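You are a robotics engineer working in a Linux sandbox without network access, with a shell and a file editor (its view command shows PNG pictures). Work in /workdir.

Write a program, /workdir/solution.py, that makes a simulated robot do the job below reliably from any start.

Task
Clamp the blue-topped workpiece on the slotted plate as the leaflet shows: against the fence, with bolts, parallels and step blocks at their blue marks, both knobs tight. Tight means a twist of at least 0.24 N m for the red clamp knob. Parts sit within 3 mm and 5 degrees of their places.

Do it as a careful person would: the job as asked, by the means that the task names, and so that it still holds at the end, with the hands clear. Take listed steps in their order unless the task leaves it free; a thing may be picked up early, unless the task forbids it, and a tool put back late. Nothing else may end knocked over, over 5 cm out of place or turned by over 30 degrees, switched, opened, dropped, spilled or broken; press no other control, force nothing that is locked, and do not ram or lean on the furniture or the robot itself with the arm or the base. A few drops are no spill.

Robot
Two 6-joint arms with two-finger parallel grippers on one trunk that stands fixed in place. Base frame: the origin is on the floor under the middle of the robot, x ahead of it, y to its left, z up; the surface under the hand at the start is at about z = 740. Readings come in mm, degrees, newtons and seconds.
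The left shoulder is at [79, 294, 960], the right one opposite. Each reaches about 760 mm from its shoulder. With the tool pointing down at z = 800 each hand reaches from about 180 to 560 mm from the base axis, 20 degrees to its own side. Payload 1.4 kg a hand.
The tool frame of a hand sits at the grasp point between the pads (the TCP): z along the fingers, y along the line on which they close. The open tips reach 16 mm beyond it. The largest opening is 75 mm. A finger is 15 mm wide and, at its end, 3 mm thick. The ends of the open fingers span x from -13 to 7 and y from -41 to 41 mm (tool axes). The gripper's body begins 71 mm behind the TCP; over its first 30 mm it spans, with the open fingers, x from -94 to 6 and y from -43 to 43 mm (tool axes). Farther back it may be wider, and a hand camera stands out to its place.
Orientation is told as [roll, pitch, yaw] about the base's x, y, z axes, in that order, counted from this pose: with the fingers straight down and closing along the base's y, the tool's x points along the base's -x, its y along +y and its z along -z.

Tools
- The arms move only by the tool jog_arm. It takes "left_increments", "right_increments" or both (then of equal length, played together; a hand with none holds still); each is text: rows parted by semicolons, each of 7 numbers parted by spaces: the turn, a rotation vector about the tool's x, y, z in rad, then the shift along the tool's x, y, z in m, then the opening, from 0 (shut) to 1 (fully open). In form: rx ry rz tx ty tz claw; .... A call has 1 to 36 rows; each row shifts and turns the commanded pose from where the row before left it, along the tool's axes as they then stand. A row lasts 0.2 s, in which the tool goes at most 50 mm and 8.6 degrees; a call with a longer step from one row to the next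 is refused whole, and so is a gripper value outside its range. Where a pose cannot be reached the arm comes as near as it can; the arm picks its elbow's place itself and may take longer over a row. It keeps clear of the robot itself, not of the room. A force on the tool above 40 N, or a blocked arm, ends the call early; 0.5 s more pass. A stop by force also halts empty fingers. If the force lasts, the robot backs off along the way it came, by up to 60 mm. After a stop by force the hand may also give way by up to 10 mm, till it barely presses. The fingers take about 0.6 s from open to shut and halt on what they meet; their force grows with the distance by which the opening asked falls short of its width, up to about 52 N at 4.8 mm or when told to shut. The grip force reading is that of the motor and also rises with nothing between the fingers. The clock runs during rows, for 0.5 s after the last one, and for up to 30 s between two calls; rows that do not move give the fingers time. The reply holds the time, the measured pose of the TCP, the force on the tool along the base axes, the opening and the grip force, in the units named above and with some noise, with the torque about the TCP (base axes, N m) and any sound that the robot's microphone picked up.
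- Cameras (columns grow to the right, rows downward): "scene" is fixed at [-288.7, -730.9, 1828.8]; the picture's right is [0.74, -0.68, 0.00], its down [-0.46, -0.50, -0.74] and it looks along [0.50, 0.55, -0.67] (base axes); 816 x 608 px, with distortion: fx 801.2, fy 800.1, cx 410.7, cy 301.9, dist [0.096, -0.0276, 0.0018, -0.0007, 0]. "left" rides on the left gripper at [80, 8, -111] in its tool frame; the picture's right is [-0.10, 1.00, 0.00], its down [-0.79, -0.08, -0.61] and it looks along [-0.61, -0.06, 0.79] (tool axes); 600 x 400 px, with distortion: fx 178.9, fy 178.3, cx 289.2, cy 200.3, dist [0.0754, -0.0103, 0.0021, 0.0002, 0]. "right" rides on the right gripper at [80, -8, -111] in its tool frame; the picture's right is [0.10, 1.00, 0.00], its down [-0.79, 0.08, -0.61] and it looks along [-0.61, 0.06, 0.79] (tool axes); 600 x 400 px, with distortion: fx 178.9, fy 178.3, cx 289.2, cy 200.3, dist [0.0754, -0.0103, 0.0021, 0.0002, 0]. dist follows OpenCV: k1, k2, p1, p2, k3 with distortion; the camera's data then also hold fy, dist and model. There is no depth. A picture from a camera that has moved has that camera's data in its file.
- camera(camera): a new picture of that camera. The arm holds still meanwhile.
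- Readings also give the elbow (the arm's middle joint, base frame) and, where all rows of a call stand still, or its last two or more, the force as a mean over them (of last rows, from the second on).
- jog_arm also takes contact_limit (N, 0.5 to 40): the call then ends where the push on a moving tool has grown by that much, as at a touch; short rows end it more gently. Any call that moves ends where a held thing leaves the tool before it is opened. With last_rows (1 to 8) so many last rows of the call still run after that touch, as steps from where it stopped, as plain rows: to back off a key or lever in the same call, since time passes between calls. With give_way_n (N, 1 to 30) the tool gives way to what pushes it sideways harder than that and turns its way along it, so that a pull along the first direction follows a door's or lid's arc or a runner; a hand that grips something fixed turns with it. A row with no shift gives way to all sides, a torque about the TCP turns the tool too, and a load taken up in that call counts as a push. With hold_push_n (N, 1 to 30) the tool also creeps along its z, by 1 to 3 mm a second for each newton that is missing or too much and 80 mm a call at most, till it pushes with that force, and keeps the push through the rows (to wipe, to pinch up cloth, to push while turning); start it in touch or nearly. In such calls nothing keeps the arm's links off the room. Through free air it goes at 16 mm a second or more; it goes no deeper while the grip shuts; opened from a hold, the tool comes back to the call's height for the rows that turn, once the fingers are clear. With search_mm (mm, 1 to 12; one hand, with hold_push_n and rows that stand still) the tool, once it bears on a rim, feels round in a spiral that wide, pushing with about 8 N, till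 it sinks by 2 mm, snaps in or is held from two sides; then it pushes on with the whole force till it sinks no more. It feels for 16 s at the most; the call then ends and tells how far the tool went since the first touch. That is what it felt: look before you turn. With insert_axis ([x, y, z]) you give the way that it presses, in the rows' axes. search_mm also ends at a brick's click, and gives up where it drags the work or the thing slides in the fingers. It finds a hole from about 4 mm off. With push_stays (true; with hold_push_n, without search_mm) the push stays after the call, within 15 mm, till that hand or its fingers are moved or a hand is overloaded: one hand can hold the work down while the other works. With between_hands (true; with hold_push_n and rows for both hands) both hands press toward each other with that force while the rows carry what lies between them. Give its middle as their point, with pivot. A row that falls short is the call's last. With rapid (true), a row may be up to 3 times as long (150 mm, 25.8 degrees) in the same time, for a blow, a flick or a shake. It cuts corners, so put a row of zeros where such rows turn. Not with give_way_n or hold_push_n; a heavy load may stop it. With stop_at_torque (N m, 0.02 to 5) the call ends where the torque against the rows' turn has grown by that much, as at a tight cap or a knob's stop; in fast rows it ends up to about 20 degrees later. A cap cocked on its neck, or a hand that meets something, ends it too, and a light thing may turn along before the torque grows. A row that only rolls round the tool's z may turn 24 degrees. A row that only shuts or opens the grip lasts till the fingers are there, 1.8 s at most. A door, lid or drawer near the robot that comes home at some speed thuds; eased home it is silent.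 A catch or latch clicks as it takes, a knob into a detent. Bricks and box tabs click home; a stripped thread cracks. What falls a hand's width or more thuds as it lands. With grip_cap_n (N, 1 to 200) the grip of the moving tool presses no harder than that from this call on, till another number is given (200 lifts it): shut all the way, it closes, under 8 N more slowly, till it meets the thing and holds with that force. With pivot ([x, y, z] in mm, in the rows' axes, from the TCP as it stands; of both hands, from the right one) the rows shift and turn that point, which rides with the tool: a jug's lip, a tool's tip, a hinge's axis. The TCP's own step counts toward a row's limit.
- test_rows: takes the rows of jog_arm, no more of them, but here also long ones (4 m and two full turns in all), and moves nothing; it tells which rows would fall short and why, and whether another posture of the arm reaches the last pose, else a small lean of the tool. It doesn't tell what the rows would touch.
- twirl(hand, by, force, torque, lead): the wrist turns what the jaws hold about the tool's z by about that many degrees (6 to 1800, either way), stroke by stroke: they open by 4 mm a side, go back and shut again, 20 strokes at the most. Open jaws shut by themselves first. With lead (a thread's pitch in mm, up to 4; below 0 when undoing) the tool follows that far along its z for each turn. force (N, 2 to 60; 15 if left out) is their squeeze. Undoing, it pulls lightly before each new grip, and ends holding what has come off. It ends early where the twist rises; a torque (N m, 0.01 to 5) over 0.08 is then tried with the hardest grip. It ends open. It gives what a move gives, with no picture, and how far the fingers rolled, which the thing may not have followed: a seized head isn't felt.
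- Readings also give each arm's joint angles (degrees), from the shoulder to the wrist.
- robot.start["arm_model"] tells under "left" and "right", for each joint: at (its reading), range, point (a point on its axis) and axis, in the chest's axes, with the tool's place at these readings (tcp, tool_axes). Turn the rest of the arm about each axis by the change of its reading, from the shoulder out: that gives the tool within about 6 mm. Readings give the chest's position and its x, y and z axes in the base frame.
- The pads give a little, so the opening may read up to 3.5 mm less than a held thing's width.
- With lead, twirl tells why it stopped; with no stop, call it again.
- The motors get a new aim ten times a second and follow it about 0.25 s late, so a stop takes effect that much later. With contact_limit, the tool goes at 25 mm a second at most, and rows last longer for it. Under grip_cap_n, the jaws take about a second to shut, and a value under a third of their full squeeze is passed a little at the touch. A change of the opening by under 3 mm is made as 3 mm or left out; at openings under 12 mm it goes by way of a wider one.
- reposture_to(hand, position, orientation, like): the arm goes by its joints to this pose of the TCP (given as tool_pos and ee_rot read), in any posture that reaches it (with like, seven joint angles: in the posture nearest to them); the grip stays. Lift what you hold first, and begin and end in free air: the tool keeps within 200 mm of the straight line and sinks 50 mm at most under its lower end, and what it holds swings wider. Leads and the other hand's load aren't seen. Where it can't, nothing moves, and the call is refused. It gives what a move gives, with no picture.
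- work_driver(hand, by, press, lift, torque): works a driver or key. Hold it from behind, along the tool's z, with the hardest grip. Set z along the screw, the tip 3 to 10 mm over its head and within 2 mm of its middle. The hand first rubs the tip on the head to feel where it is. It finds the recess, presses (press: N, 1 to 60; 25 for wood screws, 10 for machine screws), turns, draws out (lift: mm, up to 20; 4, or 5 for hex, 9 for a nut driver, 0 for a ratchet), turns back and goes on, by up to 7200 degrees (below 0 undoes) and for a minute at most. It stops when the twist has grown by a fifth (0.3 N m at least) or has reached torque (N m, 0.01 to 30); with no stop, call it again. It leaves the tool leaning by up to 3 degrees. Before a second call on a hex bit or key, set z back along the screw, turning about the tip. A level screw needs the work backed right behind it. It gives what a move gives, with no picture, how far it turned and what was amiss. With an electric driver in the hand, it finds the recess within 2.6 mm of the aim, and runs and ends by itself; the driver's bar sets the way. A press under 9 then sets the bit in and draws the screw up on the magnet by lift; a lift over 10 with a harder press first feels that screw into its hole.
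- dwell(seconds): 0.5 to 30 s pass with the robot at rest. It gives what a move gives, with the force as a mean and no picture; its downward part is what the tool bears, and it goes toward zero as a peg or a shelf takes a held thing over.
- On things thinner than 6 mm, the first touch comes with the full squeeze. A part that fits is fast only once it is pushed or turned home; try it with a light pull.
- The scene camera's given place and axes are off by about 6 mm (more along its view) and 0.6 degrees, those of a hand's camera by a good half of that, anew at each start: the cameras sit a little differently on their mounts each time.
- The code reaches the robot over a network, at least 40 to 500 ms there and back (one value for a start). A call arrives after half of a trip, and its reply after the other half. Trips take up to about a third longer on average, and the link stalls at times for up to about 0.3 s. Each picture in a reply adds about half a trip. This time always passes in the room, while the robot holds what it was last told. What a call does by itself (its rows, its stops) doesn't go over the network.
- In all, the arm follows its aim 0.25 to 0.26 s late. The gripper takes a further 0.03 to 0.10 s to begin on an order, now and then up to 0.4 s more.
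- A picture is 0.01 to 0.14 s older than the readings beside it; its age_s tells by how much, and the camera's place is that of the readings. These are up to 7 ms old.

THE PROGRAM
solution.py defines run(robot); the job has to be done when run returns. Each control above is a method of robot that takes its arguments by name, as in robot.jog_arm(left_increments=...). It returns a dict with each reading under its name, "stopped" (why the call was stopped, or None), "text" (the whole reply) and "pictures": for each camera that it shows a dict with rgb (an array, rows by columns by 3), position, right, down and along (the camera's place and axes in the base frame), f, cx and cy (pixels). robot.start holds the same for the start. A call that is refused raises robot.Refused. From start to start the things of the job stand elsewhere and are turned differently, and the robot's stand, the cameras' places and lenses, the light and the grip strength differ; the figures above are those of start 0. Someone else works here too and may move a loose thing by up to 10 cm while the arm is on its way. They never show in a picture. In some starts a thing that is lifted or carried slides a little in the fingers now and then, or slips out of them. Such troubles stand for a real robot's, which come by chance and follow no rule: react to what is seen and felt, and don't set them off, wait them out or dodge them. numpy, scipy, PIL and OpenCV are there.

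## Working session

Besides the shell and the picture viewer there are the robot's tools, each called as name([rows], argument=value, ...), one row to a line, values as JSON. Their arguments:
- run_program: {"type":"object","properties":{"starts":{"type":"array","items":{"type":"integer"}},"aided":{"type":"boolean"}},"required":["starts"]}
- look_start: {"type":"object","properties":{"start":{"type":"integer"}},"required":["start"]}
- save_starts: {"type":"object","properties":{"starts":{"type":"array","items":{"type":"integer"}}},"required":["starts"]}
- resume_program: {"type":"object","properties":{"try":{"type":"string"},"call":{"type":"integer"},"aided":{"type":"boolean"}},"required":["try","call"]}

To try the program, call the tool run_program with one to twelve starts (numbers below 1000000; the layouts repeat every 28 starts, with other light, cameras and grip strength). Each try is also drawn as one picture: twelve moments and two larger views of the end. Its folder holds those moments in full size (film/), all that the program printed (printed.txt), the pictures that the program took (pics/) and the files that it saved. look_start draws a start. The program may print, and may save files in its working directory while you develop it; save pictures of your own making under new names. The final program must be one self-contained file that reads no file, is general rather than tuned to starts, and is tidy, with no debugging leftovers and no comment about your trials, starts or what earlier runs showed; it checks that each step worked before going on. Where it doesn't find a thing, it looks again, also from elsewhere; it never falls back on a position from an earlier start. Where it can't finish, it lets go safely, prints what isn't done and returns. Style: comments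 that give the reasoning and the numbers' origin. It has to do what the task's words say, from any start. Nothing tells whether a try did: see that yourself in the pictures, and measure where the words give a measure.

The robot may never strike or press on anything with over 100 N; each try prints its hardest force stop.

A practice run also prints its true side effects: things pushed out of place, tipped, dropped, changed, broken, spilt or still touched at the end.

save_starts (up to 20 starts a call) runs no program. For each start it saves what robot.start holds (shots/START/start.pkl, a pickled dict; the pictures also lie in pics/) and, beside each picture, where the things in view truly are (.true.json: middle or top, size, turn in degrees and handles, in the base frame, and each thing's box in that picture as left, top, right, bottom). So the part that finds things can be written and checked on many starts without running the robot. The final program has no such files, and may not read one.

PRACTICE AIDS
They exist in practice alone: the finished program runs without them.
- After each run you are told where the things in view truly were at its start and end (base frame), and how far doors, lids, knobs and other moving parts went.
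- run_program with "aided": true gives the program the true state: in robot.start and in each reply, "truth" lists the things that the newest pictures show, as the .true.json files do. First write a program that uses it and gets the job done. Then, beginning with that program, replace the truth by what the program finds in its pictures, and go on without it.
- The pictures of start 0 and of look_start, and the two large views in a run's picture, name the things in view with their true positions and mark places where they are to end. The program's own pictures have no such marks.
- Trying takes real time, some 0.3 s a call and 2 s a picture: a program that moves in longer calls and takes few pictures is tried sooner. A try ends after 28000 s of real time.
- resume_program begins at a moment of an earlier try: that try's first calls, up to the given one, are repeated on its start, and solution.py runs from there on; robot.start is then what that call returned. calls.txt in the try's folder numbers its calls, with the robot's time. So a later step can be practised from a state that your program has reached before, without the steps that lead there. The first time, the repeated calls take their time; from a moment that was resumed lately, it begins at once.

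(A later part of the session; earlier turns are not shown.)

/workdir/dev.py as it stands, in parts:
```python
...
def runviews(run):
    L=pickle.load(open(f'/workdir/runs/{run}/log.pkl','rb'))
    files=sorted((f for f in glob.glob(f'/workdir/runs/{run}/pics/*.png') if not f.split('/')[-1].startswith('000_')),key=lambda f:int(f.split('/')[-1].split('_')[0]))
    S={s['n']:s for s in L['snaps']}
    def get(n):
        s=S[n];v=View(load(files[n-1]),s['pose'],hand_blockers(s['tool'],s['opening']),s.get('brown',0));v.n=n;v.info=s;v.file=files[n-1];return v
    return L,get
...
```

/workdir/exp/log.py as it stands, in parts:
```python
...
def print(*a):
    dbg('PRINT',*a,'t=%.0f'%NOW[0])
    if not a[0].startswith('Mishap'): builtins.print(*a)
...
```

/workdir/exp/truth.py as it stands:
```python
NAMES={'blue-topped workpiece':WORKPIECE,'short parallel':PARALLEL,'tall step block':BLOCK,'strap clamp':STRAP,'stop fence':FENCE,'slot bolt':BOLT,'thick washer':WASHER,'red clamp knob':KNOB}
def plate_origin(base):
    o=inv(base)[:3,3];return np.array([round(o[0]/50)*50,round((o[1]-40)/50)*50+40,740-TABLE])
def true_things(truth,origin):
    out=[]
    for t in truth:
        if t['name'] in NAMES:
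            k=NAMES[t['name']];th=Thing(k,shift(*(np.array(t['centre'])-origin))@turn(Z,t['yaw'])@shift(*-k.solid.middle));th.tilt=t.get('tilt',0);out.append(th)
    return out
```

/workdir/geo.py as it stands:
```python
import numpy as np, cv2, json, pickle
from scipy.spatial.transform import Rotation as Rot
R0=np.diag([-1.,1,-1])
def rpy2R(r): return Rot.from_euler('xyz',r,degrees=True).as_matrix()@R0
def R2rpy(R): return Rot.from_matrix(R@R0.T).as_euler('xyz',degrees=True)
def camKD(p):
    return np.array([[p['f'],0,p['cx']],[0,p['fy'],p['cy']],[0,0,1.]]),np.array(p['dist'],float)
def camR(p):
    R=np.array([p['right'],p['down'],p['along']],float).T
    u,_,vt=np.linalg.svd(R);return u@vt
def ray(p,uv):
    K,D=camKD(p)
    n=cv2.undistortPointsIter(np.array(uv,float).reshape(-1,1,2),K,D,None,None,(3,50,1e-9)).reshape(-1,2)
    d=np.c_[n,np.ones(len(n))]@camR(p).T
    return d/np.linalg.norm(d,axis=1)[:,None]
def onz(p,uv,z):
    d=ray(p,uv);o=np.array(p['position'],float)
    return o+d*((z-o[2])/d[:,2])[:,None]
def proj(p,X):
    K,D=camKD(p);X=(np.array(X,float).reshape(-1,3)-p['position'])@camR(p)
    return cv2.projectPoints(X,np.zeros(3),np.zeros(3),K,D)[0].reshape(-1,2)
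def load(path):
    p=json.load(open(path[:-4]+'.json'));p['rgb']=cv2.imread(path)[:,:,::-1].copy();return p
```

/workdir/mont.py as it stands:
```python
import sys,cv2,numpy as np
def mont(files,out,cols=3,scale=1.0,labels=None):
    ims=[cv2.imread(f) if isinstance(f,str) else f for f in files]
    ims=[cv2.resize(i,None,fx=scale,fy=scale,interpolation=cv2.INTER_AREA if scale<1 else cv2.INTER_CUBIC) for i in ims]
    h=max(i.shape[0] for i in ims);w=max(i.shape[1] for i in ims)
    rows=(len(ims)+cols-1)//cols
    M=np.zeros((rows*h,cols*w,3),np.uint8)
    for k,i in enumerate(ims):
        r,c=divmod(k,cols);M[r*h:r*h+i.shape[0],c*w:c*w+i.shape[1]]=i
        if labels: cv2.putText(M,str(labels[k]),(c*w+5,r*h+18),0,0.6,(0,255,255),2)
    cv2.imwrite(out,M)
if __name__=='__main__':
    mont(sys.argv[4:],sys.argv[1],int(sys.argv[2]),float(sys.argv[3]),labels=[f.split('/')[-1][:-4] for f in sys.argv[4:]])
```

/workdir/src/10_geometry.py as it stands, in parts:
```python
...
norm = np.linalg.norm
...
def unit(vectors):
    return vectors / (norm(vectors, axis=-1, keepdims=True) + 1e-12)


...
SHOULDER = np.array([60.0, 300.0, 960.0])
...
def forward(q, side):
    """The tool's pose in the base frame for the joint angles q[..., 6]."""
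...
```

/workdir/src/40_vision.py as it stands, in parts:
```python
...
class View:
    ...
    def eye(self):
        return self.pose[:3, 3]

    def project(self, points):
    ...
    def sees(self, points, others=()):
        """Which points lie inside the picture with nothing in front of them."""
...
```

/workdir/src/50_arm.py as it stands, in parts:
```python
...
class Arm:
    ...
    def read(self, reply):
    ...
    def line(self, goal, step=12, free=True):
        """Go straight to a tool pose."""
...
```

View /workdir/runs/026_start7/film.png

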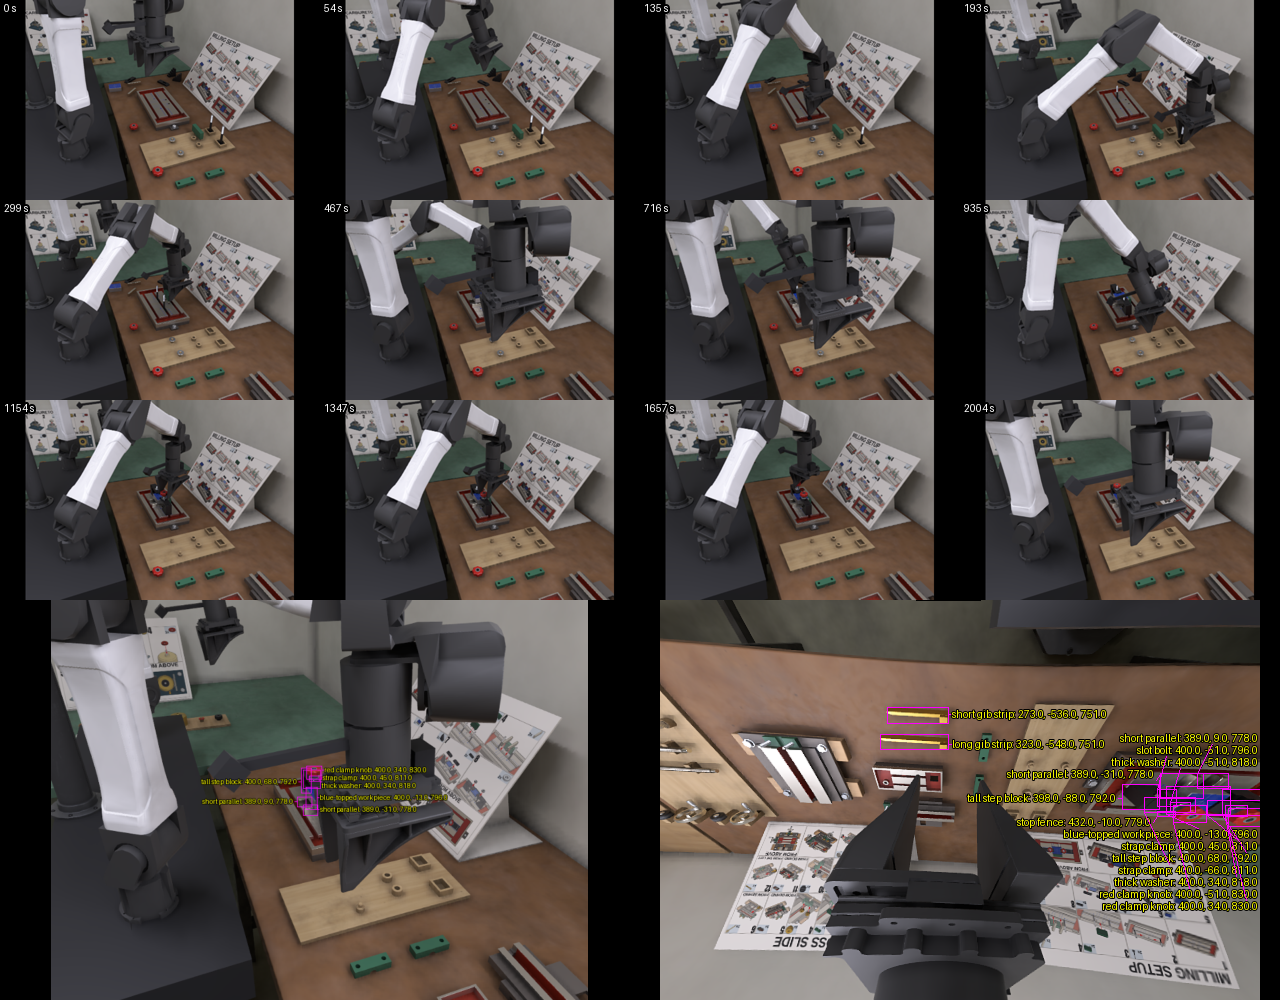

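```bash
cd /workdir && export OMP_NUM_THREADS=1 && sed -n 1,60p src/30_models.py && ls tmp/*.png | head -50; ls *.png 2>/dev/null
```

```text
# ---------------------------------------------------------------- the hand
# Tool frame. The finger's outline was triangulated from the hand camera at several openings;
# the body's box is the one in the robot's description, with 4 mm to spare.

MAX_OPENING = 75.0
FINGER_FRONT, FINGER_TIP, FINGER_END = 6.4, 16.0, -7.0
CAMERA_MOUNT = {1: twist([80.3, 7.9, -110.85, -28.46, -31.33, 91.74]),
                -1: twist([80.3, -7.9, -110.85, -30.54, -27.70, 81.10])}


def finger_solid(margin):
    """The finger on the +y side, with its pad in the plane y = 0."""
    sections = [box(back - margin, FINGER_FRONT + margin, 0, thickness + margin, z, z)
                for z, back, thickness in ((FINGER_TIP + margin, FINGER_END, 2.6), (8, -11, 3.9),
                                           (-12, -29.5, 7.5), (-72, -88, 32))]
    return Solid(*[np.vstack(pair) for pair in zip(sections, sections[1:])])


def finger_marks(opening):
    """The fingers' outline as the hand's camera sees it."""
    front = FINGER_FRONT
    lines = ([(front, 3.13, 12), (front, 7.47, -12.2), (front, 16.64, -34), (front, 24.05, -52)],
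             [(-10.9, 0, 8), (-17.1, 0, 1), (-34, 1.2, -17)],
             [(front, 0.2, 14.6), (front, 2.1, 14.6)])
    marks = Marks(1.2)
    for line in lines:
        for side in (1, -1):
            marks.add((np.array(line) + [0, opening / 2, 0]) * [1, side, 1])
    return marks


FINGER_SHADOW = finger_solid(1.2)
MIRROR = np.diag([1.0, -1, 1, 1])
BODY = Solid(box(-98, 10, -52, 52, -105, -58), rod(38, -250, -105, x=-TCP_OFFSET, sides=12))


# Points that stand for the hand in collision checks. The camera is a 22 mm cube on a stalk.
FINGER_SKIN = np.vstack([(skin := finger_solid(0).skin(2.5))[skin[:, 2] > -8],
                         (skin := finger_solid(0).skin(4.5))[skin[:, 2] <= -8]])
BODY_SKIN = np.vstack([
    Solid(box(-94, 6, -44, 44, -92, -64)).skin(12),
    *[apply(mount, grid([-11, 0, 11], [-11, 0, 11], [-24, -13, -2])) for mount in CAMERA_MOUNT.values()],
    along(np.array([80, 0, -116]), np.array([-14, 0, -116]), 10),
    circle(75, -190, x=-TCP_OFFSET, sides=12)])
# The few that come nearest to the table as the hand tilts, each with its headroom.
HAND_OUTLINE = np.array([(FINGER_FRONT, 0, FINGER_TIP + 0.5, 1), (FINGER_END, 0, FINGER_TIP + 0.5, 1),
                         (106, 0, -120, 1), (-96, 0, -62, 1)])


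def hand_blockers(tool, opening):
    return [(FINGER_SHADOW, tool @ shift(y=opening / 2)), (BODY, tool),
            (FINGER_SHADOW, tool @ MIRROR @ shift(y=opening / 2))]


# ---------------------------------------------------------------- the plate
# The plate's frame is the world frame: origin in the middle of its top, x away from the robot,
# y to the left along the slots. All sizes were measured in close pictures.

tmp/a.png
tmp/b.png
tmp/lit_44.png
tmp/lit_53.png
tmp/lit_t9.png
tmp/m.png
tmp/m1.png
tmp/m2.png
tmp/t.png
```

```bash
cd /workdir && export OMP_NUM_THREADS=1 && sed -n 60,95p src/30_models.py && cat > tmp/a3.py <<'E'
from dev import *
L,get=runviews('026_start7')
# empty-plate views, and those nearest to the leaflet
S=[s for s in L['snaps'] if s['n']<45 and s['locked']]
S.sort(key=lambda s:norm(s['pose'][:3,3]-[0,0,0]))
acc=0;w=0
for s in S[:5]:
    v=get(s['n']);print(s['n'],v.eye.round())
    a=np.arange(-110,110,1/6);b=np.arange(75,-75,-1/6)
    P=np.stack([np.broadcast_to(b[:,None],(len(b),len(a))),np.broadcast_to(-a[None],(len(b),len(a))),np.zeros((len(b),len(a)))],-1)
    m=v.sees(P.reshape(-1,3)).reshape(P.shape[:2])[...,None]
    acc=acc+m*cv2.remap(v.rgb,v.project(P).astype('f4'),None,cv2.INTER_CUBIC);w=w+m
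im=(255*((acc/np.maximum(w,1)).clip(0,255)/255)**.7).astype('u1')[:,:,::-1].copy()
for x in range(-70,71,10): cv2.putText(im,str(x),(0,int((75-x)*6)+4),0,.4,(0,255,0),1);cv2.line(im,(25,int((75-x)*6)),(35,int((75-x)*6)),(0,255,0))
for x in(-47.5,-45,22.5,25): cv2.line(im,(500,int((75-x)*6)),(520,int((75-x)*6)),(0,255,255))
cv2.imwrite('tmp/t.png',im)
E
python - < tmp/a3.py
```

```text
TABLE, TABLE_FRONT, TABLE_LEFT, TABLE_RIGHT = -30.0, -195.0, 335.0, -480.0
SLOT_HALF, SLOT_PITCH, LAND_END = 4.8, 48.0, 102.0
RIM_X, RIM_Y, RIM_WIDTH = 62.0, 134.0, 8.0
BOLT_Y, FENCE_X, PIN_Y, PARALLEL_Y = 43.0, 32.0, 18.0, 20.0
SLOT_FLOOR = -13.5


def plate_marks():
    metal, rim, blue_line, blue_fill = (0, 1, 0), (0, 0, 1), (-0.5, -0.5, 1), (-0.5, -0.5, 1)
    s, p, e, x, y, w = SLOT_HALF, SLOT_PITCH, LAND_END, RIM_X, RIM_Y, RIM_WIDTH
    marks = Marks()
    for near, far in ((s, p - s), (s - p, -s)):
        marks.add([(near, -e), (far, -e), (far, e), (near, e)], metal, closed=True)
    half = [(p + s, e), (p + s, -e), (x, -e), (x, -y), (-x, -y), (-x, -e)]
    marks.add(half + [(-a, -b) for a, b in half], metal, closed=True)
    marks.add(np.array([(-1, -1), (1, -1), (1, 1), (-1, 1)]) * (x + w, y + w), rim, closed=True)
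    for end in (1, -1):
        marks.add(circle(4.1, 0, FENCE_X, end * PIN_Y, 12)[::-1], metal, closed=True)
        marks.add([(-7.5, end * BOLT_Y), (-17, end * BOLT_Y + 4), (-17, end * BOLT_Y - 4)],
                  blue_fill, closed=True)
        a, b = end * (PARALLEL_Y - 6.5), end * (PARALLEL_Y + 6.5)
        strokes = [[(s + 1, a), (24, a), (24, b), (s + 1, b)]]
        strokes += [[(-s - 1, k), (s + 1 - p, k)] for k in (a, b)]
        strokes += [np.array([(s + 1, 53.6), (14, 53.6), (14, e - 2)]) * (k, end) for k in (1, -1)]
        for stroke in strokes:
            marks.add(stroke, blue_line, stroke=True)
    return marks


PLATE_MARKS = plate_marks()
34 [-89.  42. 115.]
42 [ -82. -123.  115.]
44 [ -84. -119.  119.]
33 [ -88. -117.  118.]
43 [ -83. -120.  120.]
```

View /workdir/tmp/t.png

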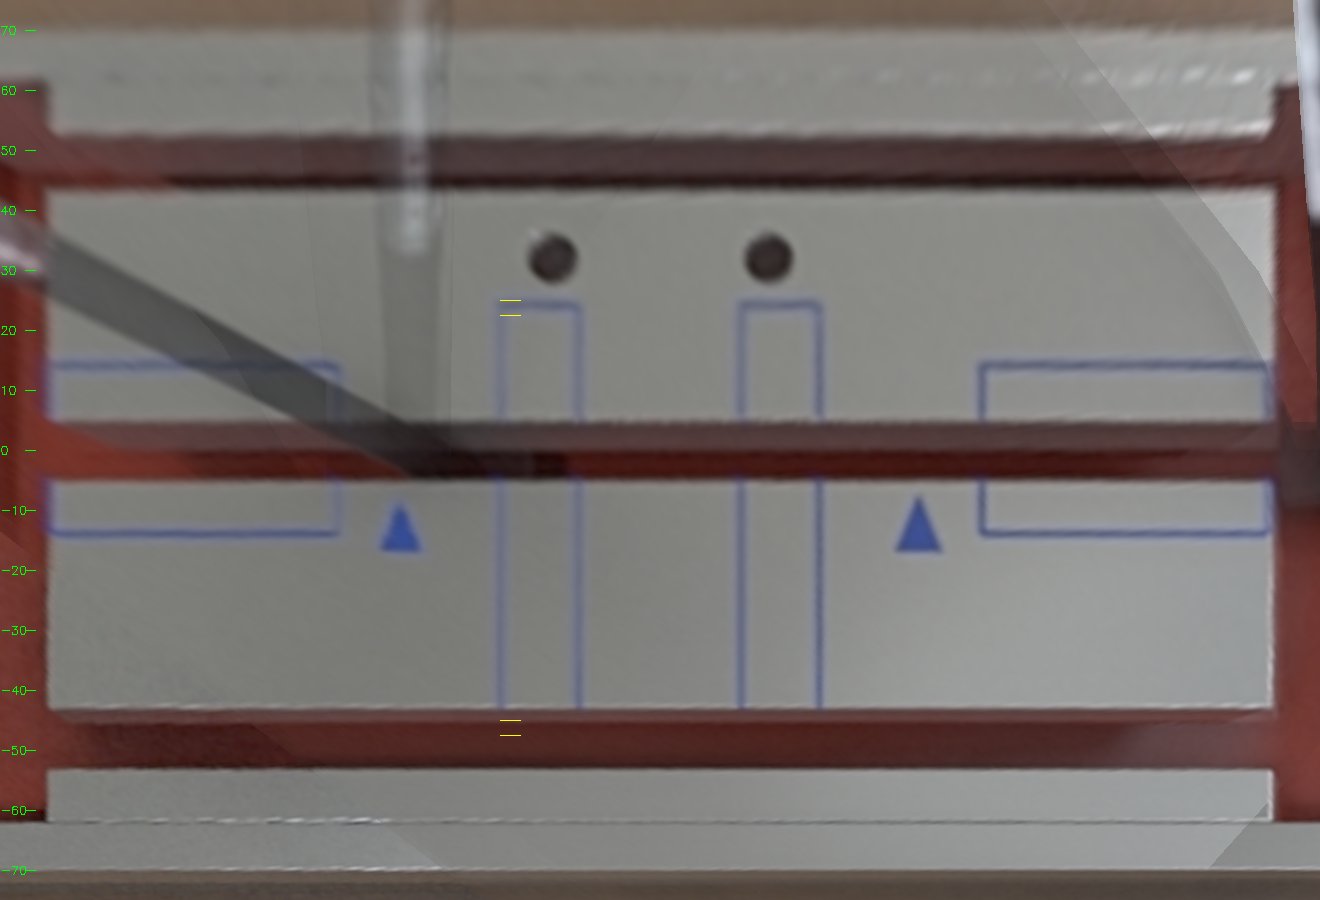

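```bash
cd /workdir && grep -vE "^     (load|grip|sight)|!! send|^    snap|sightings" runs/026_start7/dbg.txt | awk '/workpiece met/{p=1}/STEP step block -1/{p=0}p' | cut -c1-135 | tail -22; grep -E "review|DONE (knob|step|strap|washer)|PRINT" runs/026_start7/dbg.txt | tail -26 | cut -c1-120
```

```text
     settle 0 [ 0.34 -1.03  0.6   0.09  0.1  -0.34] ()
     settle 0 [ 0.71 -0.16  0.27 -0.18 -0.28 -0.06] ()
   see_load SLID (-126.2 151.1 23.5 yaw -31.1 tilt 0.5) err [-0.2  0.2  0.5] yaw -0
   see_load  (-3.0 0.5 76.3 yaw -90.0 tilt 0.6) err [-0.   0.6  0.3] yaw 0 T1
   see_load SLID (-3.9 0.3 19.2 yaw -89.7 tilt 1.2) err [0.  0.1 0.2] yaw 0
     settle 7 [-0.02 -0.03  0.72 -1.24  0.84  0.04] ()
   see_load  (-1.3 -0.7 19.4 yaw -90.0 tilt 1.5) err [ 0.5  0.1 -0.6] yaw -0 T1
     settle 7 [ 0.16  0.02  0.57 -1.23  0.84 -0.12] ()
   see_load  (-1.3 -0.7 19.6 yaw -89.9 tilt 1.5) err [ 0.4  0.1 -0.4] yaw 0 T1
     settle 7 [ 0.24 -0.07  0.42 -1.24  0.79  0.2 ] ()
   see_load  (-1.1 -0.7 19.9 yaw -90.2 tilt 1.5) err [ 0.7  0.2 -0.1] yaw 1 T1
     settle 7 [-1.24  1.34 -0.42 -0.88  1.15  0.12] ()
  approach ->1.4 (0.3 -2.2 17.4 yaw -90.1 tilt 1.5) F [-0.2, 0.1, 0.8]
   track workpiece (-0.1 -1.9 15.9 yaw -90.6 tilt 0.1) moved [-0.3 -0.4 -0.1  0.   0.1 -0.6] err [-0.1  0.1 -0.1] yaw 0
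 pick workpiece right cost 2.8 w 64 tilt 8 q [ 41.  49.  75.  51.  83. -48.] hold [  -4.    7.   14.   -0. -173.   -0.] to (0.0 0.0 16.
   track workpiece (-0.1 -1.8 15.8 yaw 89.2 tilt 0.1) moved [ 0.1 -0.  -0.1 -0.   0.1 -0.2] err [-0.1  0.2 -0.2] yaw 0
   track workpiece (-0.1 -1.8 15.7 yaw 89.1 tilt 0.1) moved [ 0.  -0.  -0.1 -0.   0.1 -0.1] err [-0.1  0.2 -0.3] yaw 0
     settle 0 [-0.58  1.29  0.82 -0.12 -0.18 -0.03] ()
     settle 6 [-0.49 -0.76 -0.37 -0.45  0.16 -0.15] ()
   track workpiece (0.1 -1.8 16.0 yaw 89.5 tilt 0.1) moved [ 0.1 -0.1 -0.  -0.   0.1 -0.5] err [ 0.1  0.2 -0. ] yaw -1
  review workpiece (0.2 -2.0 16.0 yaw 89.5 tilt 0.3) err [0.2 0.  0. ] yaw -1
DONE workpiece 0 (0.2 -2.0 16.0 yaw 89.5 tilt 0.3) call 408 t=610 cpu 56
  review bolt (-0.1 -43.8 -13.7 yaw -89.9 tilt 0.1) err [-0.1  0.3  0.3] yaw -1
  review knob (0.2 -40.7 49.7 yaw 88.2 tilt 0.0) err [ 0.2  0.3 -0.3] yaw 0
  review knob (0.2 -40.6 49.8 yaw 86.2 tilt 0.0) err [ 0.2  0.4 -0.2] yaw 0
PRINT Mishap: a knob is 2.4 mm off its place. t=1487
  review knob (0.1 -40.8 49.9 yaw -49.1 tilt 0.0) err [ 0.1  0.2 -0.1] yaw 0
  review knob (0.0 -40.4 50.0 yaw -50.7 tilt 0.0) err [0.  0.6 0. ] yaw 0
PRINT Mishap: a knob is 2.6 mm off its place. t=1522
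  review knob (0.0 -40.7 49.9 yaw -50.3 tilt 0.0) err [ 0.   0.3 -0.1] yaw 0
  review knob (0.0 -40.6 50.1 yaw -51.8 tilt 0.1) err [0.  0.4 0.1] yaw 0
PRINT Mishap: a knob is 2.4 mm off its place. t=1555
  review knob (0.0 -40.7 50.0 yaw -50.4 tilt 0.0) err [0.  0.3 0. ] yaw 0
  review knob (0.1 -40.7 50.1 yaw -51.8 tilt 0.1) err [0.1 0.3 0.1] yaw 0
DONE knob -1 (0.1 -40.7 50.1 yaw -51.8 tilt 0.1) call 1045 t=1587 cpu 92
  review bolt (0.1 42.0 -13.7 yaw 89.9 tilt 0.1) err [0.2 0.  0.3] yaw -1
  review knob (0.2 44.1 49.4 yaw 151.4 tilt 0.0) err [ 0.2  0.1 -0.6] yaw 0
  review knob (0.2 44.0 49.3 yaw 148.8 tilt 0.0) err [ 0.2 -0.  -0.7] yaw 0
DONE knob 1 (0.2 44.0 49.3 yaw 148.8 tilt 0.0) call 1264 t=1970 cpu 98
  review workpiece (-0.1 -2.9 16.0 yaw 89.5 tilt 0.4) err [-0.1  0.1 -0. ] yaw -0
  review step block (-1.6 -77.6 -0.0 yaw -90.6 tilt 0.1) err [0.3 0.4 0.5] yaw 0
  review strap (-0.5 -55.4 35.8 yaw -90.7 tilt 0.0) err [-0.5  0.6 -0.2] yaw 0
  review knob (-0.1 -40.7 50.0 yaw -52.4 tilt 0.1) err [-0.1  0.3 -0. ] yaw -0
  review workpiece (-0.0 -2.8 16.0 yaw 89.5 tilt 0.5) err [ 0.   0.3 -0. ] yaw -0
  review step block (-0.3 78.0 -0.0 yaw 90.5 tilt 0.0) err [-0.3  0.   0.5] yaw -0
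  review strap (-0.2 54.8 35.9 yaw 88.2 tilt 0.0) err [-0.2 -0.2 -0.1] yaw 0
  review knob (0.4 44.0 49.4 yaw 146.6 tilt 0.0) err [ 0.4 -0.  -0.6] yaw 0
PRINT The workpiece is clamped. t=2004
```

```bash
cd /workdir && export OMP_NUM_THREADS=1 && cat > tmp/a4.py <<'E'
from dev import *
R=[]
for f in sorted(glob.glob('runs/026_*/log.pkl')):
    Q=pickle.load(open(f,'rb'))['q']
    for a,b in zip(Q,Q[1:]):
        d=b[2:8]-a[2:8]
        if a[1]==b[1] and d[1]>0.6 and abs(np.delete(d,1)).max()<1e-6 and b[20]<70:
            q0=a[8:14];q1=b[8:14];s=int(a[1]);qq=q0.copy();qq[1]=q1[1]
            P=lambda q:(forward(q,s)@[0,0,15,1])[:3]
            e=P(q1)-P(qq);rad=unit((P(q0)-SHOULDER*[1,s,1])*[1,1,0])
            R.append([q0[2],d[1],*(q1-q0),e@rad,e@np.cross([0,0,1],rad),e[2],(P(q1)-P(q0))[2],*(a[2:8]-q0)])
R=np.array(R);print(len(R));
print('joint change mean',R[:,2:8].mean(0),'sd',R[:,2:8].std(0))
for lo,hi in((25,50),(50,65),(65,85),(85,140)):
    r=R[(R[:,0]>lo)&(R[:,0]<=hi)];print(lo,hi,len(r),'stray radial/tang/z mean',r[:,8:11].mean(0),'sd',r[:,8:11].std(0),'dz',r[:,11].mean().round(1),'dq',r[:,2:8].mean(0))
for j in(2,3): print(j,np.corrcoef(R[:,12+j],R[:,2+j])[0,1])
print(np.percentile(np.hypot(R[:,8],R[:,9]),[50,75,90,97]))
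E
python - < tmp/a4.py
```

```text
212
joint change mean [ 0.    0.54  0.07 -0.14  0.01 -0.  ] sd [0.06 0.3  0.28 0.34 0.13 0.15]
25 50 8 stray radial/tang/z mean [-0.9  -0.21 -2.57] sd [1.38 0.23 2.49] dz -5.5 dq [-0.01  0.31  0.55 -0.37 -0.01  0.01]
50 65 77 stray radial/tang/z mean [ 0.14  0.11 -0.43] sd [1.27 0.5  1.13] dz -4.4 dq [ 0.    0.47  0.11 -0.16 -0.    0.  ]
65 85 68 stray radial/tang/z mean [ 0.24  0.11 -0.02] sd [1.34 0.44 1.11] dz -4.4 dq [ 0.01  0.58  0.01 -0.07  0.01  0.02]
85 140 59 stray radial/tang/z mean [0.51 0.   0.09] sd [1.29 0.5  0.77] dz -4.1 dq [-0.    0.6   0.03 -0.18  0.01 -0.04]
2 0.20988166770821984
3 0.4947496833068827
[1.06 1.64 2.08 3.07]
```

```bash
cd /workdir && for s in 7 9; do grep -E "pick knob|wind|review knob|settle|PRINT" runs/026_start$s/dbg.txt | awk '/pick knob/{n++}n>=2' | awk '/review knob/{exit}{print}' | (head -1; tail -24) | cut -c1-130; done
```

```text
 pick knob right cost 1.9 w 30 tilt 0 q [34. 48. 68. 65. 88. 13.] hold [ -1.  -0.  21. 177.  35.   0.] to (0.0 -43.0 51.5 yaw 179.
 pick knob left cost 7.1 w 30 tilt 22 q [ 37.  55.  54.  54. 106.  61.] hold [   3.    0.   18. -169.  -34.   34.] to (0.0 -43.0 5
   wind 90 miss [ 1.7 -2.6  0.9 -0.4 -0.6 -0.5] F [-8.4, 4.6, 0.3] T [0.02, -0.08, 0.09] w 29.9
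   wind 135 miss [-0.8 -2.6  0.3  0.3  0.5 -0.5] F [-14.7, 7.0, 0.1] T [0.01, -0.09, 0.06] w 29.9
     settle 5 [ 0.36 -0.13 -0.11  0.82 -0.49 -0.37] ()
   wind 45 miss [ 2.4  0.2  0.4 -0.2 -0.3  0.2] F [4.6, -3.5, 0.3] T [0.12, 0.11, 0.1] w 29.4
   wind 90 miss [ 2.4 -1.8  0.7  0.  -0.5 -0.1] F [-7.1, 3.3, -0.2] T [0.03, -0.03, 0.11] w 29.4
   wind 135 miss [ 0.3 -1.9  0.1  0.2  0.4  0.1] F [-10.6, 4.4, -0.1] T [0.06, -0.01, 0.12] w 29.4
     settle 3 [ 0.61 -0.7   0.54  0.75 -0.78  0.01] ()
   wind 45 miss [ 2.9 -0.9  2.4 -0.8 -0.6 -0.3] F [5.1, -4.6, 1.4] T [0.15, 0.1, 0.03] w 29.9
   wind 90 miss [ 1.9 -2.7  2.3 -0.5 -0.4 -0.2] F [-4.1, 1.3, 0.1] T [0.01, -0.1, 0.09] w 29.9
   wind 135 miss [-2.2 -0.8  1.  -0.   0.7 -0.2] F [-12.7, 5.9, 0.8] T [0.14, -0.1, 0.12] w 29.9
     settle 2 [-0.59 -0.88  1.67  0.35 -0.45 -0.28] ()
   wind 45 miss [ 1.5 -1.   2.4 -0.8 -0.6 -0.2] F [9.2, -7.3, 0.6] T [0.01, 0.15, 0.14] w 29.4
   wind 90 miss [ 1.3 -2.5  2.9 -0.5 -0.2 -0.5] F [-7.1, 3.7, -1.1] T [-0.05, -0.12, 0.12] w 29.4
   wind 135 miss [-0.8 -1.7  2.  -0.1  0.6 -0.7] F [-13.0, 6.1, -0.3] T [0.16, 0.16, 0.12] w 29.4
     settle 7 [ 1.16 -0.09  1.24  0.49 -1.01 -0.06] ()
   wind 45 miss [ 3.4 -1.4  2.8 -0.4 -0.8 -0.9] F [7.7, -5.8, 1.0] T [-0.03, 0.19, 0.19] w 29.9
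   wind 90 miss [ 1.4 -4.3  3.1 -0.8 -0.6 -1.2] F [-13.4, 6.0, 0.1] T [0.06, -0.28, 0.29] w 29.9
   wind 105 miss [ 0.7 -4.1  3.  -1.  -0.4 -1.4] F [-10.8, 5.0, -0.4] T [0.05, -0.26, 0.28] w 29.9
   wind 120 miss [-0.7 -3.1  2.1 -0.7 -0.3 -1.2] F [6.3, -3.2, 2.7] T [0.13, -0.05, 0.29] w 29.6
   wind 135 miss [-1.7 -0.9  2.   0.5  0.  -1.7] F [-1.3, -0.8, 0.0] T [0.05, 0.12, 0.3] w 29.4
     settle 5 [ 0.18  0.49  0.24  1.11 -0.66 -0.03] ()
   wind 15 miss [ 2.9 -0.4  0.7  0.1 -0.8 -2. ] F [6.8, -5.6, 1.3] T [-0.17, 0.13, 0.36] w 29.9
   wind 30 miss [ 2.2 -2.8  0.9 -0.1 -1.2 -2. ] F [5.1, -4.9, 0.8] T [-0.15, -0.08, 0.36] w 29.9
   wind 45 miss [ 1.3 -2.5  1.   0.1 -0.7 -3.5] F [4.9, -5.3, 1.2] T [0.14, 0.0, 0.69] w 29.9
```

```bash
cd /workdir && grep -B7 "PRINT.*force on the tool" runs/026_start9/dbg.txt | grep -v "^    snap\|load s" | cut -c1-330; for s in 16 23; do grep -B5 "PRINT.*fell short" runs/026_start$s/dbg.txt | grep -v "^    snap\|load s"| cut -c1-230; done
```

```text
  inspect step block (261.2 281.1 -30.0 yaw 54.6 tilt 0.1) err [1.2 0.1 0.5] yaw -0 cpu 79
 pick step block left cost 11.7 w 27 tilt 60 q [-12.  82.  33.  10.  49. -24.] hold [ 19.  -9.  34. -91. -91.  52.] to (0.0 78.2 0.0 yaw 90.0 tilt 0.0)
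     grip 43.0 -> 43.9
     sight c=0.53 s=0.35 n=140
   track step block (266.8 283.7 -30.0 yaw 54.7 tilt 0.1) moved [ 5.4 -3.1  0.  -0.   0.   0.1] err [6.8 2.7 0.5] yaw -0
  !! MISHAP the left arm was stopped (stopped in row 6 (left hand): the force on the tool passed its limit at 40 N (the readings are from after the stop); the commanded pose is now the measured one) [-12.18  82.93  28.71  17.69  48.61 -24.81]
PRINT Mishap: the left arm was stopped (stopped in row 6 (left hand): the force on the tool passed its limit at 40 N (the readings are from after the stop); the commanded pose is now the measured one). t=1355
  !! MISHAP the left arm was stopped (stopped in row 7 (left hand): the force on the tool passed its limit at 40 N (the readings are from after the stop); the commanded pose is now the measured one) [-12.22  81.13  28.52  24.81  48.61 -24.91]
PRINT Mishap: the left arm was stopped (stopped in row 7 (left hand): the force on the tool passed its limit at 40 N (the readings are from after the stop); the commanded pose is now the measured one). t=1359
  !! send left [-0.16  2.25 -3.47  5.13 -0.67 -0.54] [ 34.    28.26 109.23  -3.89 115.88  23.32] [] [-0.7, 0.6, -2.7] t=1388
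     sight c=0.68 s=0.72 n=119
   track step block (2.2 76.6 -0.1 yaw 89.8 tilt 0.1) moved [ 0.6  0.5 -0.1  0.  -0.1 -0.2] err [0.2 0.6 0.4] yaw -0
  !! send left [ 0.26  3.36 -7.05  6.46  0.2  -0.47] [ 28.31  52.69  60.02  39.63  82.   -15.  ] [] [-8.2, 4.5, 0.0] t=1392
PRINT Mishap: the left arm fell short of its aim. t=1393
  review step block (1.4 -100.3 22.6 yaw 18.8 tilt 90.0) err [0.1 0.2 0.6] yaw -0
DONE step block -1 (1.4 -100.3 22.6 yaw 18.8 tilt 90.0) call 673 t=952 cpu 78
STEP step block 1
  !! send left [-0.07 -3.29  5.58 -1.27  0.19 -0.46] [12.32 68.37 40.51 23.63 87.38 -1.31] [] [-10.6, 2.6, -0.2] t=960
PRINT Mishap: the left arm fell short of its aim. t=961
```

```bash
cd /workdir && for s in 3 25 9 12; do echo == $s; grep -A3 "PRINT.*parallel is 2" runs/026_start$s/dbg.txt | grep -v "^    snap" | head -0;  grep -v "^    snap\|!! send\|grip" runs/026_start$s/dbg.txt | grep -A3 "PRINT.*parallel is 2"  | cut -c1-170; done; grep -vE "^     (load|grip)|!! send|^    snap" runs/026_start3/dbg.txt | grep -B8 -A12 "PRINT.*parallel is 2" | cut -c1-140; grep -vE "^     (load|grip)|!! send|^    snap" runs/026_start23/dbg.txt | grep -B3 -A5 "PRINT.*parallel is not" | cut -c1-140
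```

```text
== 3
PRINT Mishap: a parallel is 2.6 mm off its place. t=625
   sightings parallel [105, 106] 0.30+0.41 [-11. -19.   9.] | 0.41+0.35 [ 14. -26.  -2.] | 0.40+0.14 [  4. -12.  36.] | 0.13+0.12 [ 16. -55.   9.]
  inspect parallel None  cpu 56
   sightings parallel [107, 108, 109] 0.76+0.74 [62.  5.  1.] | 0.60+0.63 [  52. -104.    2.] | 0.40+0.54 [13. 25. -1.] | 0.43+0.41 [37. 64.  6.]
== 25
PRINT Mishap: a parallel is 2.4 mm off its place. t=578
   sightings parallel [103, 104] 0.24+0.64 [-14.  21.   8.] | 0.04+0.63 [44. 66.  7.] | 0.29+0.49 [10. 40. -1.] | 0.35+0.07 [-63.  42.  34.]
  inspect parallel None  cpu 62
   sightings parallel [105, 106, 107] 0.75+0.73 [57. -8.  4.] | 0.65+0.44 [ -40. -126.    2.] | 0.38+0.45 [ -8. 119.  13.] | 0.49+0.14 [ -66. -108.    3.]
== 9
PRINT Mishap: a parallel is 2.1 mm off its place. t=952
   sightings parallel [123, 124] 0.49+0.66 [-10.  20.   8.] | 0.27+0.32 [17. 43. 12.] | 0.24+0.21 [-17.   2.  35.] | 0.20+0.13 [26. 60.  5.]
  inspect parallel (-10.0 20.2 -0.2 yaw 90.6 tilt 0.0) err [ 0.   0.2 -0.2] yaw -0 cpu 61
  review parallel (-9.6 20.2 -0.2 yaw 90.5 tilt 0.0) err [ 0.4  0.2 -0.2] yaw -0
PRINT Mishap: a parallel is 2.1 mm off its place. t=968
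   sightings parallel [127, 128] 0.40+0.70 [-10.  20.   8.] | 0.26+0.33 [17. 43. 12.] | 0.31+0.26 [18. -7. 11.] | 0.29+0.17 [-41.   7.  34.]
  inspect parallel (-10.0 20.3 -0.0 yaw 90.6 tilt 0.0) err [-0.   0.3 -0. ] yaw -0 cpu 63
  review parallel (-9.6 20.4 -0.0 yaw 90.5 tilt 0.0) err [ 0.4  0.4 -0. ] yaw -0
== 12
PRINT Mishap: a parallel is 2.1 mm off its place. t=708
   sightings parallel [113, 114] 0.21+0.70 [-10.  21.   8.] | 0.20+0.23 [12. 21.  9.] | 0.13+0.18 [ 0.  5. 37.] | 0.06+0.24 [-2. 21. 34.]
  inspect parallel (-9.9 20.6 0.1 yaw 89.7 tilt 0.1) err [0.1 0.6 0.1] yaw -0 cpu 66
  review parallel (-9.7 20.2 -0.2 yaw 89.6 tilt 0.1) err [ 0.3  0.2 -0.2] yaw -0
   see_load  (-11.8 -20.0 3.5 yaw 90.1 tilt 0.3) err [-0.8  0.  -0.5] yaw 1 T1
     settle 1 [ 0.29 -0.14  0.56  0.12  0.11 -0.52] ()
   see_load  (-10.0 -18.3 3.8 yaw 90.5 tilt 0.6) err [-0.1  0.7 -0.2] yaw 1 T1
     settle 0 [-0.3  -0.26  0.54  0.06  0.05 -0.5 ] ()
  approach ->-0.1 (-10.2 -18.5 -0.1 yaw 90.5 tilt 0.5) F [-3.6, -2.3, 1.1]
     sight c=0.44 s=0.69 n=96
   track parallel (-10.3 -18.1 0.0 yaw 89.5 tilt 0.0) moved [ 0.3  0.   0.  -0.  -0.  -0.5] err [-0.3 -0.1  0. ] yaw -1
  review parallel (-9.8 -18.2 -0.0 yaw 89.9 tilt 0.1) err [ 0.2 -0.2 -0. ] yaw -0
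PRINT Mishap: a parallel is 2.6 mm off its place. t=625
   sightings parallel [105, 106] 0.30+0.41 [-11. -19.   9.] | 0.41+0.35 [ 14. -26.  -2.] | 0.40+0.14 [  4. -12.  36.] | 0.13+0.12 [ 16. -55.
  inspect parallel None  cpu 56
   sightings parallel [107, 108, 109] 0.76+0.74 [62.  5.  1.] | 0.60+0.63 [  52. -104.    2.] | 0.40+0.54 [13. 25. -1.] | 0.43+0.41 [37. 64.
   sightings parallel [110, 111] 0.69+0.66 [61.  5. -4.] | 0.77+0.56 [ 61. -13.  -4.] | 0.39+0.36 [ 45. -41.   5.] | 0.37+0.13 [20. 47.  8.]
  inspect parallel (53.2 4.5 -5.9 yaw 8.1 tilt 77.3) err [ 71.   22.7 -12.1] yaw -73 cpu 59
   sightings parallel [112, 113] 0.83+0.87 [ 61. -13.   2.] | 0.45+0.09 [19. 40.  4.] | 0.32+0.13 [ 46. -33.  37.] | 0.29+0.24 [ 43. -38.  -
  inspect parallel (53.3 -13.1 2.1 yaw 91.5 tilt 90.0) err [71.3  4.9 -5.9] yaw -68 cpu 60
 pick parallel right cost 14.0 w 16 tilt 61 q [ 20.  43. 107.  -6.  33. -50.] hold [  8.  -8.  13. -30. 110. 110.] to (-129.0 -56.9 5.0 yaw 
     sight c=0.63 s=0.12 n=50
   track parallel (53.1 -13.0 2.2 yaw 91.9 tilt 90.0) moved [-0.   0.1 -0.2 -0.1  0.   0. ] err [71.1  5.  -5.8] yaw -68
     sight c=0.07 s=0.45 n=88
PRINT Mishap: a parallel is not where it was expected. t=675
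     sight c=0.49 s=0.78 n=96
   track parallel (-0.1 251.8 -30.0 yaw 5.5 tilt 0.1) moved [-0.2 -0.1 -0.   0.   0.1 -0.3] err [-0.1  0.8 -0. ] yaw -1
     sight c=0.18 s=0.08 n=96
PRINT Mishap: a parallel is not where it was expected. t=455
   sightings parallel [85, 86] 0.21+0.11 [ 27. 281.   4.] | 0.09+0.29 [ 46. 226. -23.] | 0.02+0.15 [  6. 251.  -9.]
  inspect parallel None  cpu 49
   sightings parallel [87, 88, 89] 0.78+0.48 [-51. 304. -22.] | 0.44+0.58 [23. 75.  6.] | 0.19+0.47 [47. 78.  6.] | 0.13+0.40 [47. 99.  8.]
   sightings parallel [90, 91] 0.74+0.72 [-51. 304. -22.] | 0.30+0.07 [-90. 281.   4.] | 0.08+0.25 [-54. 332.   5.]
  inspect parallel (-50.8 303.7 -29.9 yaw 10.0 tilt 0.2) err [0.2 0.7 0.1] yaw 0 cpu 52
```

```bash
cd /workdir && for r in 026_start12 026_start23 025_start12 025_start7; do grep -vE "^     (load|grip|sight|settle)|!! send|^    snap|sightings|MISHAP|track" runs/$r/dbg.txt | grep -B2 -A2 "PRINT.*held thing left" | sed 's/; the com.*t=/ t=/; s/PRINT Mishap: the//' | cut -c1-125; done
```

```text
  inspect parallel (-101.3 194.3 -30.0 yaw 131.3 tilt 0.1) err [ 0.7  0.3 -0. ] yaw 0 cpu 61
 pick parallel right cost 3.4 w 10 tilt 23 q [53. 58. 67. 33. 95.  7.] hold [ -18.   -0.   31. -115. -115.   23.] to (-11.7 2
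 right arm was stopped (stopped in row 8 (right hand): the held thing left the tool t=639
  inspect parallel (-104.7 189.8 -30.0 yaw 131.3 tilt 0.1) err [ 0.3 -0.2  0. ] yaw 0 cpu 63
 pick parallel right cost 3.4 w 10 tilt 23 q [53. 57. 70. 31. 95.  7.] hold [ -18.   -0.   31. -115. -115.   23.] to (-11.7 2
--
  inspect step block (122.9 33.7 -30.0 yaw 96.9 tilt 0.0) err [-0.1  0.7  0.5] yaw -0 cpu 72
 pick step block right cost 8.9 w 18 tilt 38 q [ 30.  72.  39.  34. 104.  15.] hold [  19.  -13.   43. -106. -106.   36.] to 
 right arm was stopped (stopped in row 9 (right hand): the held thing left the tool t=854
  inspect step block (109.3 27.1 -30.1 yaw 96.0 tilt 0.1) err [0.3 0.1 0.4] yaw 0 cpu 75
 pick step block right cost 7.1 w 27 tilt 38 q [ 30.  65.  57.  24. 105.  16.] hold [   6.   -9.   39. -106. -106.   36.] to 
 right arm was stopped (stopped in row 8 (right hand): the held thing left the tool t=897
  inspect step block None  cpu 77
  inspect step block (97.7 22.1 -30.1 yaw 96.1 tilt 0.2) err [-0.3  0.   0.4] yaw 0 cpu 81
--
  inspect strap (0.7 211.8 -29.9 yaw 168.6 tilt 0.2) err [-0.3 -0.2  0.1] yaw 1 cpu 114
 pick strap left cost 3.6 w 24 tilt 7 q [18. 59. 66. 48. 90.  6.] hold [  5.   0.  17. 180.   0. -12.] to (-125.0 60.0 -30.0 
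 left arm was stopped (stopped in row 8 (left hand): the held thing left the tool t=1498
  review bolt (0.5 -42.7 -13.7 yaw 89.7 tilt 0.2) err [0.3 0.3 0.3] yaw 2
  inspect strap (-1.0 212.3 -29.9 yaw 168.3 tilt 0.2) err [0.1 0.3 0.1] yaw 0 cpu 118
--
  inspect strap (102.9 267.7 -30.0 yaw -94.5 tilt 0.1) err [ 0.9  0.7 -0. ] yaw -0 cpu 129
 pick strap left cost 7.6 w 70 tilt 23 q [10. 66. 55. 37. 92.  5.] hold [   8.   -0.   16.  115. -115.  -23.] to (-125.0 -10.
 left arm was stopped (stopped in row 8 (left hand): the held thing left the tool t=1812
  review bolt (0.2 43.2 -13.7 yaw 89.8 tilt 0.1) err [0.2 0.2 0.3] yaw 1
  inspect strap (100.9 269.1 -30.0 yaw -94.0 tilt 0.1) err [-0.1  1.1 -0. ] yaw 0 cpu 132
--
 pick strap right cost 3.4 w 24 tilt 15 q [ 46.  59.  71.  62. 101. -47.] hold [   3.    0.   20. -178.   -0.  -23.] to (0.0 
   see_load  (-121.6 -6.5 20.5 yaw -90.3 tilt 0.5) err [ 0.3  0.5 -0.5] yaw -0
 right arm was stopped (stopped in row 19 (right hand): the held thing left the tool t=1938
  review bolt (0.3 43.3 -13.7 yaw 89.7 tilt 0.1) err [0.3 0.3 0.3] yaw 1
  inspect strap None  cpu 137
  inspect strap (-83.9 -46.0 -17.9 yaw 85.2 tilt 90.3) err [0.1 0.4 0. ] yaw 0 T90 cpu 142
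 pick strap left cost 10.1 w 70 tilt 53 q [ 59.  51.  94.  -2. 130.  40.] hold [ -2.  -0.  21. 106. 106.  36.] to (-125.0 -10
 left arm was stopped (stopped in row 10 (left hand): the held thing left the tool t=2009
  review bolt (0.2 43.3 -13.8 yaw 89.6 tilt 0.1) err [0.2 0.3 0.2] yaw 1
  inspect strap (-87.6 -43.6 -17.9 yaw 78.1 tilt 90.1) err [0.5 0.4 0.1] yaw 0 T90 cpu 146
  inspect strap (-122.0 39.1 -29.9 yaw -30.0 tilt 0.2) err [-0.   0.1  0.1] yaw 0 cpu 94
 pick strap right cost 1.7 w 24 tilt 0 q [ 34.  39. 107.  36.  91.  65.] hold [  -4.    0.   17.   -0. -180.   -0.] to (0.0 5
 right arm was stopped (stopped in row 5 (right hand): the held thing left the tool t=1213
  review bolt (0.7 42.8 -13.7 yaw 90.0 tilt 0.0) err [-0.3  0.8  0.3] yaw 0
  inspect strap (-122.4 37.1 -30.0 yaw -29.4 tilt 0.2) err [0.6 0.1 0. ] yaw -0 cpu 97
  inspect fence (-124.7 61.4 -30.1 yaw 91.5 tilt 0.1) err [ 0.3 -0.7 -0.1] yaw 1 cpu 45
 pick fence right cost 2.6 w 56 tilt 23 q [ 45.  43.  95.  26. 105.  38.] hold [  16.   -0.   24.  115. -115.  -23.] to (32.0
 right arm was stopped (stopped in row 7 (right hand): the held thing left the tool t=506
  inspect fence (-133.3 10.4 -23.2 yaw -73.7 tilt 90.0) err [ 0.5  0.1 -0.2] yaw 0 T90 cpu 47
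 pick fence left cost 8.0 w 56 tilt 52 q [ 65.  49.  95.  24. 141.  75.] hold [  -6.   -0.   24. -106.  106.  -36.] to (-125.
  inspect washer None  cpu 80
  inspect washer None  cpu 85
 right arm was stopped (stopped in row 22 (right hand): the held thing left the tool t=1300
  review bolt (0.6 43.3 -13.7 yaw 89.8 tilt 0.1) err [-0.4  0.3  0.3] yaw -1
  inspect washer (-87.4 -426.3 -29.5 yaw -0.2 tilt 0.0) err [-0.4 -0.3  0.5] yaw -0 T180 cpu 89
--
PRINT Mishap: a washer was not found. t=1750
  review bolt (0.6 43.4 -13.8 yaw 89.3 tilt 0.1) err [-0.4  0.5  0.2] yaw -1
 right arm was stopped (stopped in row 10 (right hand): the held thing left the tool t=1801
PRINT Stopping: a washer could not be put in its place. t=1801
PRINT Not done: washer not placed, knob not placed, knob not placed. t=1806
```

```bash
cd /workdir && export OMP_NUM_THREADS=1 && cat > fin.py <<'E'
# fin.py run... : true offsets (mm) of each built-in part from its place over time (from the logged truth)
from dev import *
exec(open('exp/truth.py').read())
PL=[('bolt',0,43),('bolt',0,-43),('fence',32,0),('parallel',-12.5,-20),('parallel',-12.5,20),('workpiece',0,0),('step block',0,-77.5),('step block',0,77.5),('strap',0,-55),('strap',0,55)]
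for run in sys.argv[1:]:
    L=pickle.load(open(f'runs/{run}/log.pkl','rb'));out=[]
    for name,x,y in PL:
        H=[]
        for s in L['snaps']:
            if not s.get('truth') or s['load']==name: continue
            for t in true_things(s['truth'],plate_origin(s['base'])):
                d=(t.middle-[x,y,0])[:2]
                if t.kind.name==name and norm(d)<9:
                    h='%d,%d'%tuple(np.round(d+1e-3)) if name not in('parallel','step block') else '%.1f,%.1f'%tuple(d)
                    if not H or H[-1][1]!=h: H.append((s['n'],h))
        out.append(name[:5]+' '+' > '.join(h for n,h in H[-3:]))
    print(run,' | '.join(out))
E
python fin.py 026_start{7,12,16,9,18,23}; python - <<'E'
import pickle
L=pickle.load(open('/workdir/runs/026_start7/log.pkl','rb'));print(L['snaps'][-1]['truth'][0])
E
```

```text
026_start7 bolt -1,2 > 0,3 > 0,1 | bolt 1,1 > 0,1 > 0,2 | fence 0,0 | paral 1.5,0.0 > 1.5,-1.0 | paral 1.5,-1.0 | workp 0,-2 > 0,-3 | step  -2.0,-0.5 | step  0.0,0.5 | strap 0,-1 > 0,0 > 0,-1 | strap 0,0 > -1,0 > 0,0
026_start12 bolt 0,0 > 0,1 > 0,-1 | bolt 0,0 > 0,1 > 0,2 | fence 0,0 | paral 1.5,0.0 | paral 2.5,0.0 > 1.5,0.0 | workp 0,-2 > 0,-1 > 0,-2 | step  2.0,-0.5 | step  -7.0,3.5 > 3.0,0.5 > 1.0,0.5 | strap -1,1 > 0,1 | strap 0,1 > -1,1 > -1,2
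026_start16 bolt 0,0 > 0,1 > 0,0 | bolt 0,0 > 0,-1 > 0,0 | fence 0,0 | paral 0.5,-1.0 | paral 1.5,0.0 | workp -1,0 > 0,0 > 0,-1 | step  -1.0,-0.5 | step  2.0,-1.5 > -1.0,1.5 | strap 1,0 > 1,-1 > 0,-1 | strap 0,0 > -1,0 > 0,0
026_start9 bolt 0,2 > 0,3 > 0,2 | bolt 0,1 > 1,1 > 0,2 | fence 0,0 > 1,0 > 0,0 | paral 1.5,0.0 | paral 2.5,0.0 > 0.5,0.0 | workp -1,0 > 0,0 > 0,-1 | step  0.0,-1.5 | step  3.0,-1.5 > 1.0,1.5 | strap 0,2 > 1,2 > 0,2 | strap 0,2 > -1,2 > 0,2
026_start18 bolt -1,2 > 0,1 > 0,2 | bolt 0,1 > 0,0 > 0,1 | fence 0,0 | paral 0.5,0.0 | paral 2.5,0.0 | workp -4,1 > 0,1 > 0,0 | step  0.0,-1.5 | step  2.0,0.5 > 2.0,-0.5 | strap 1,0 > 0,0 | strap 1,-1 > 0,-1
026_start23 bolt 0,1 > 0,2 > 0,1 | bolt 1,0 > 0,0 > 0,1 | fence 0,0 | paral 1.5,0.0 | paral 2.5,-1.0 | workp -2,-1 > 0,-1 | step  2.0,-1.5 > 1.0,-0.5 | step  0.0,-0.5 | strap 0,1 > 1,1 > 0,1 | strap 1,0 > 0,0 > 1,0
{'name': 'stop fence', 'centre': [432.0, -10.0, 779.0], 'size': [56.0, 14.0, 38.0], 'yaw': 90.0, 'tilt': 0, 'foot_top_z': [760.0, 798.0]}
```

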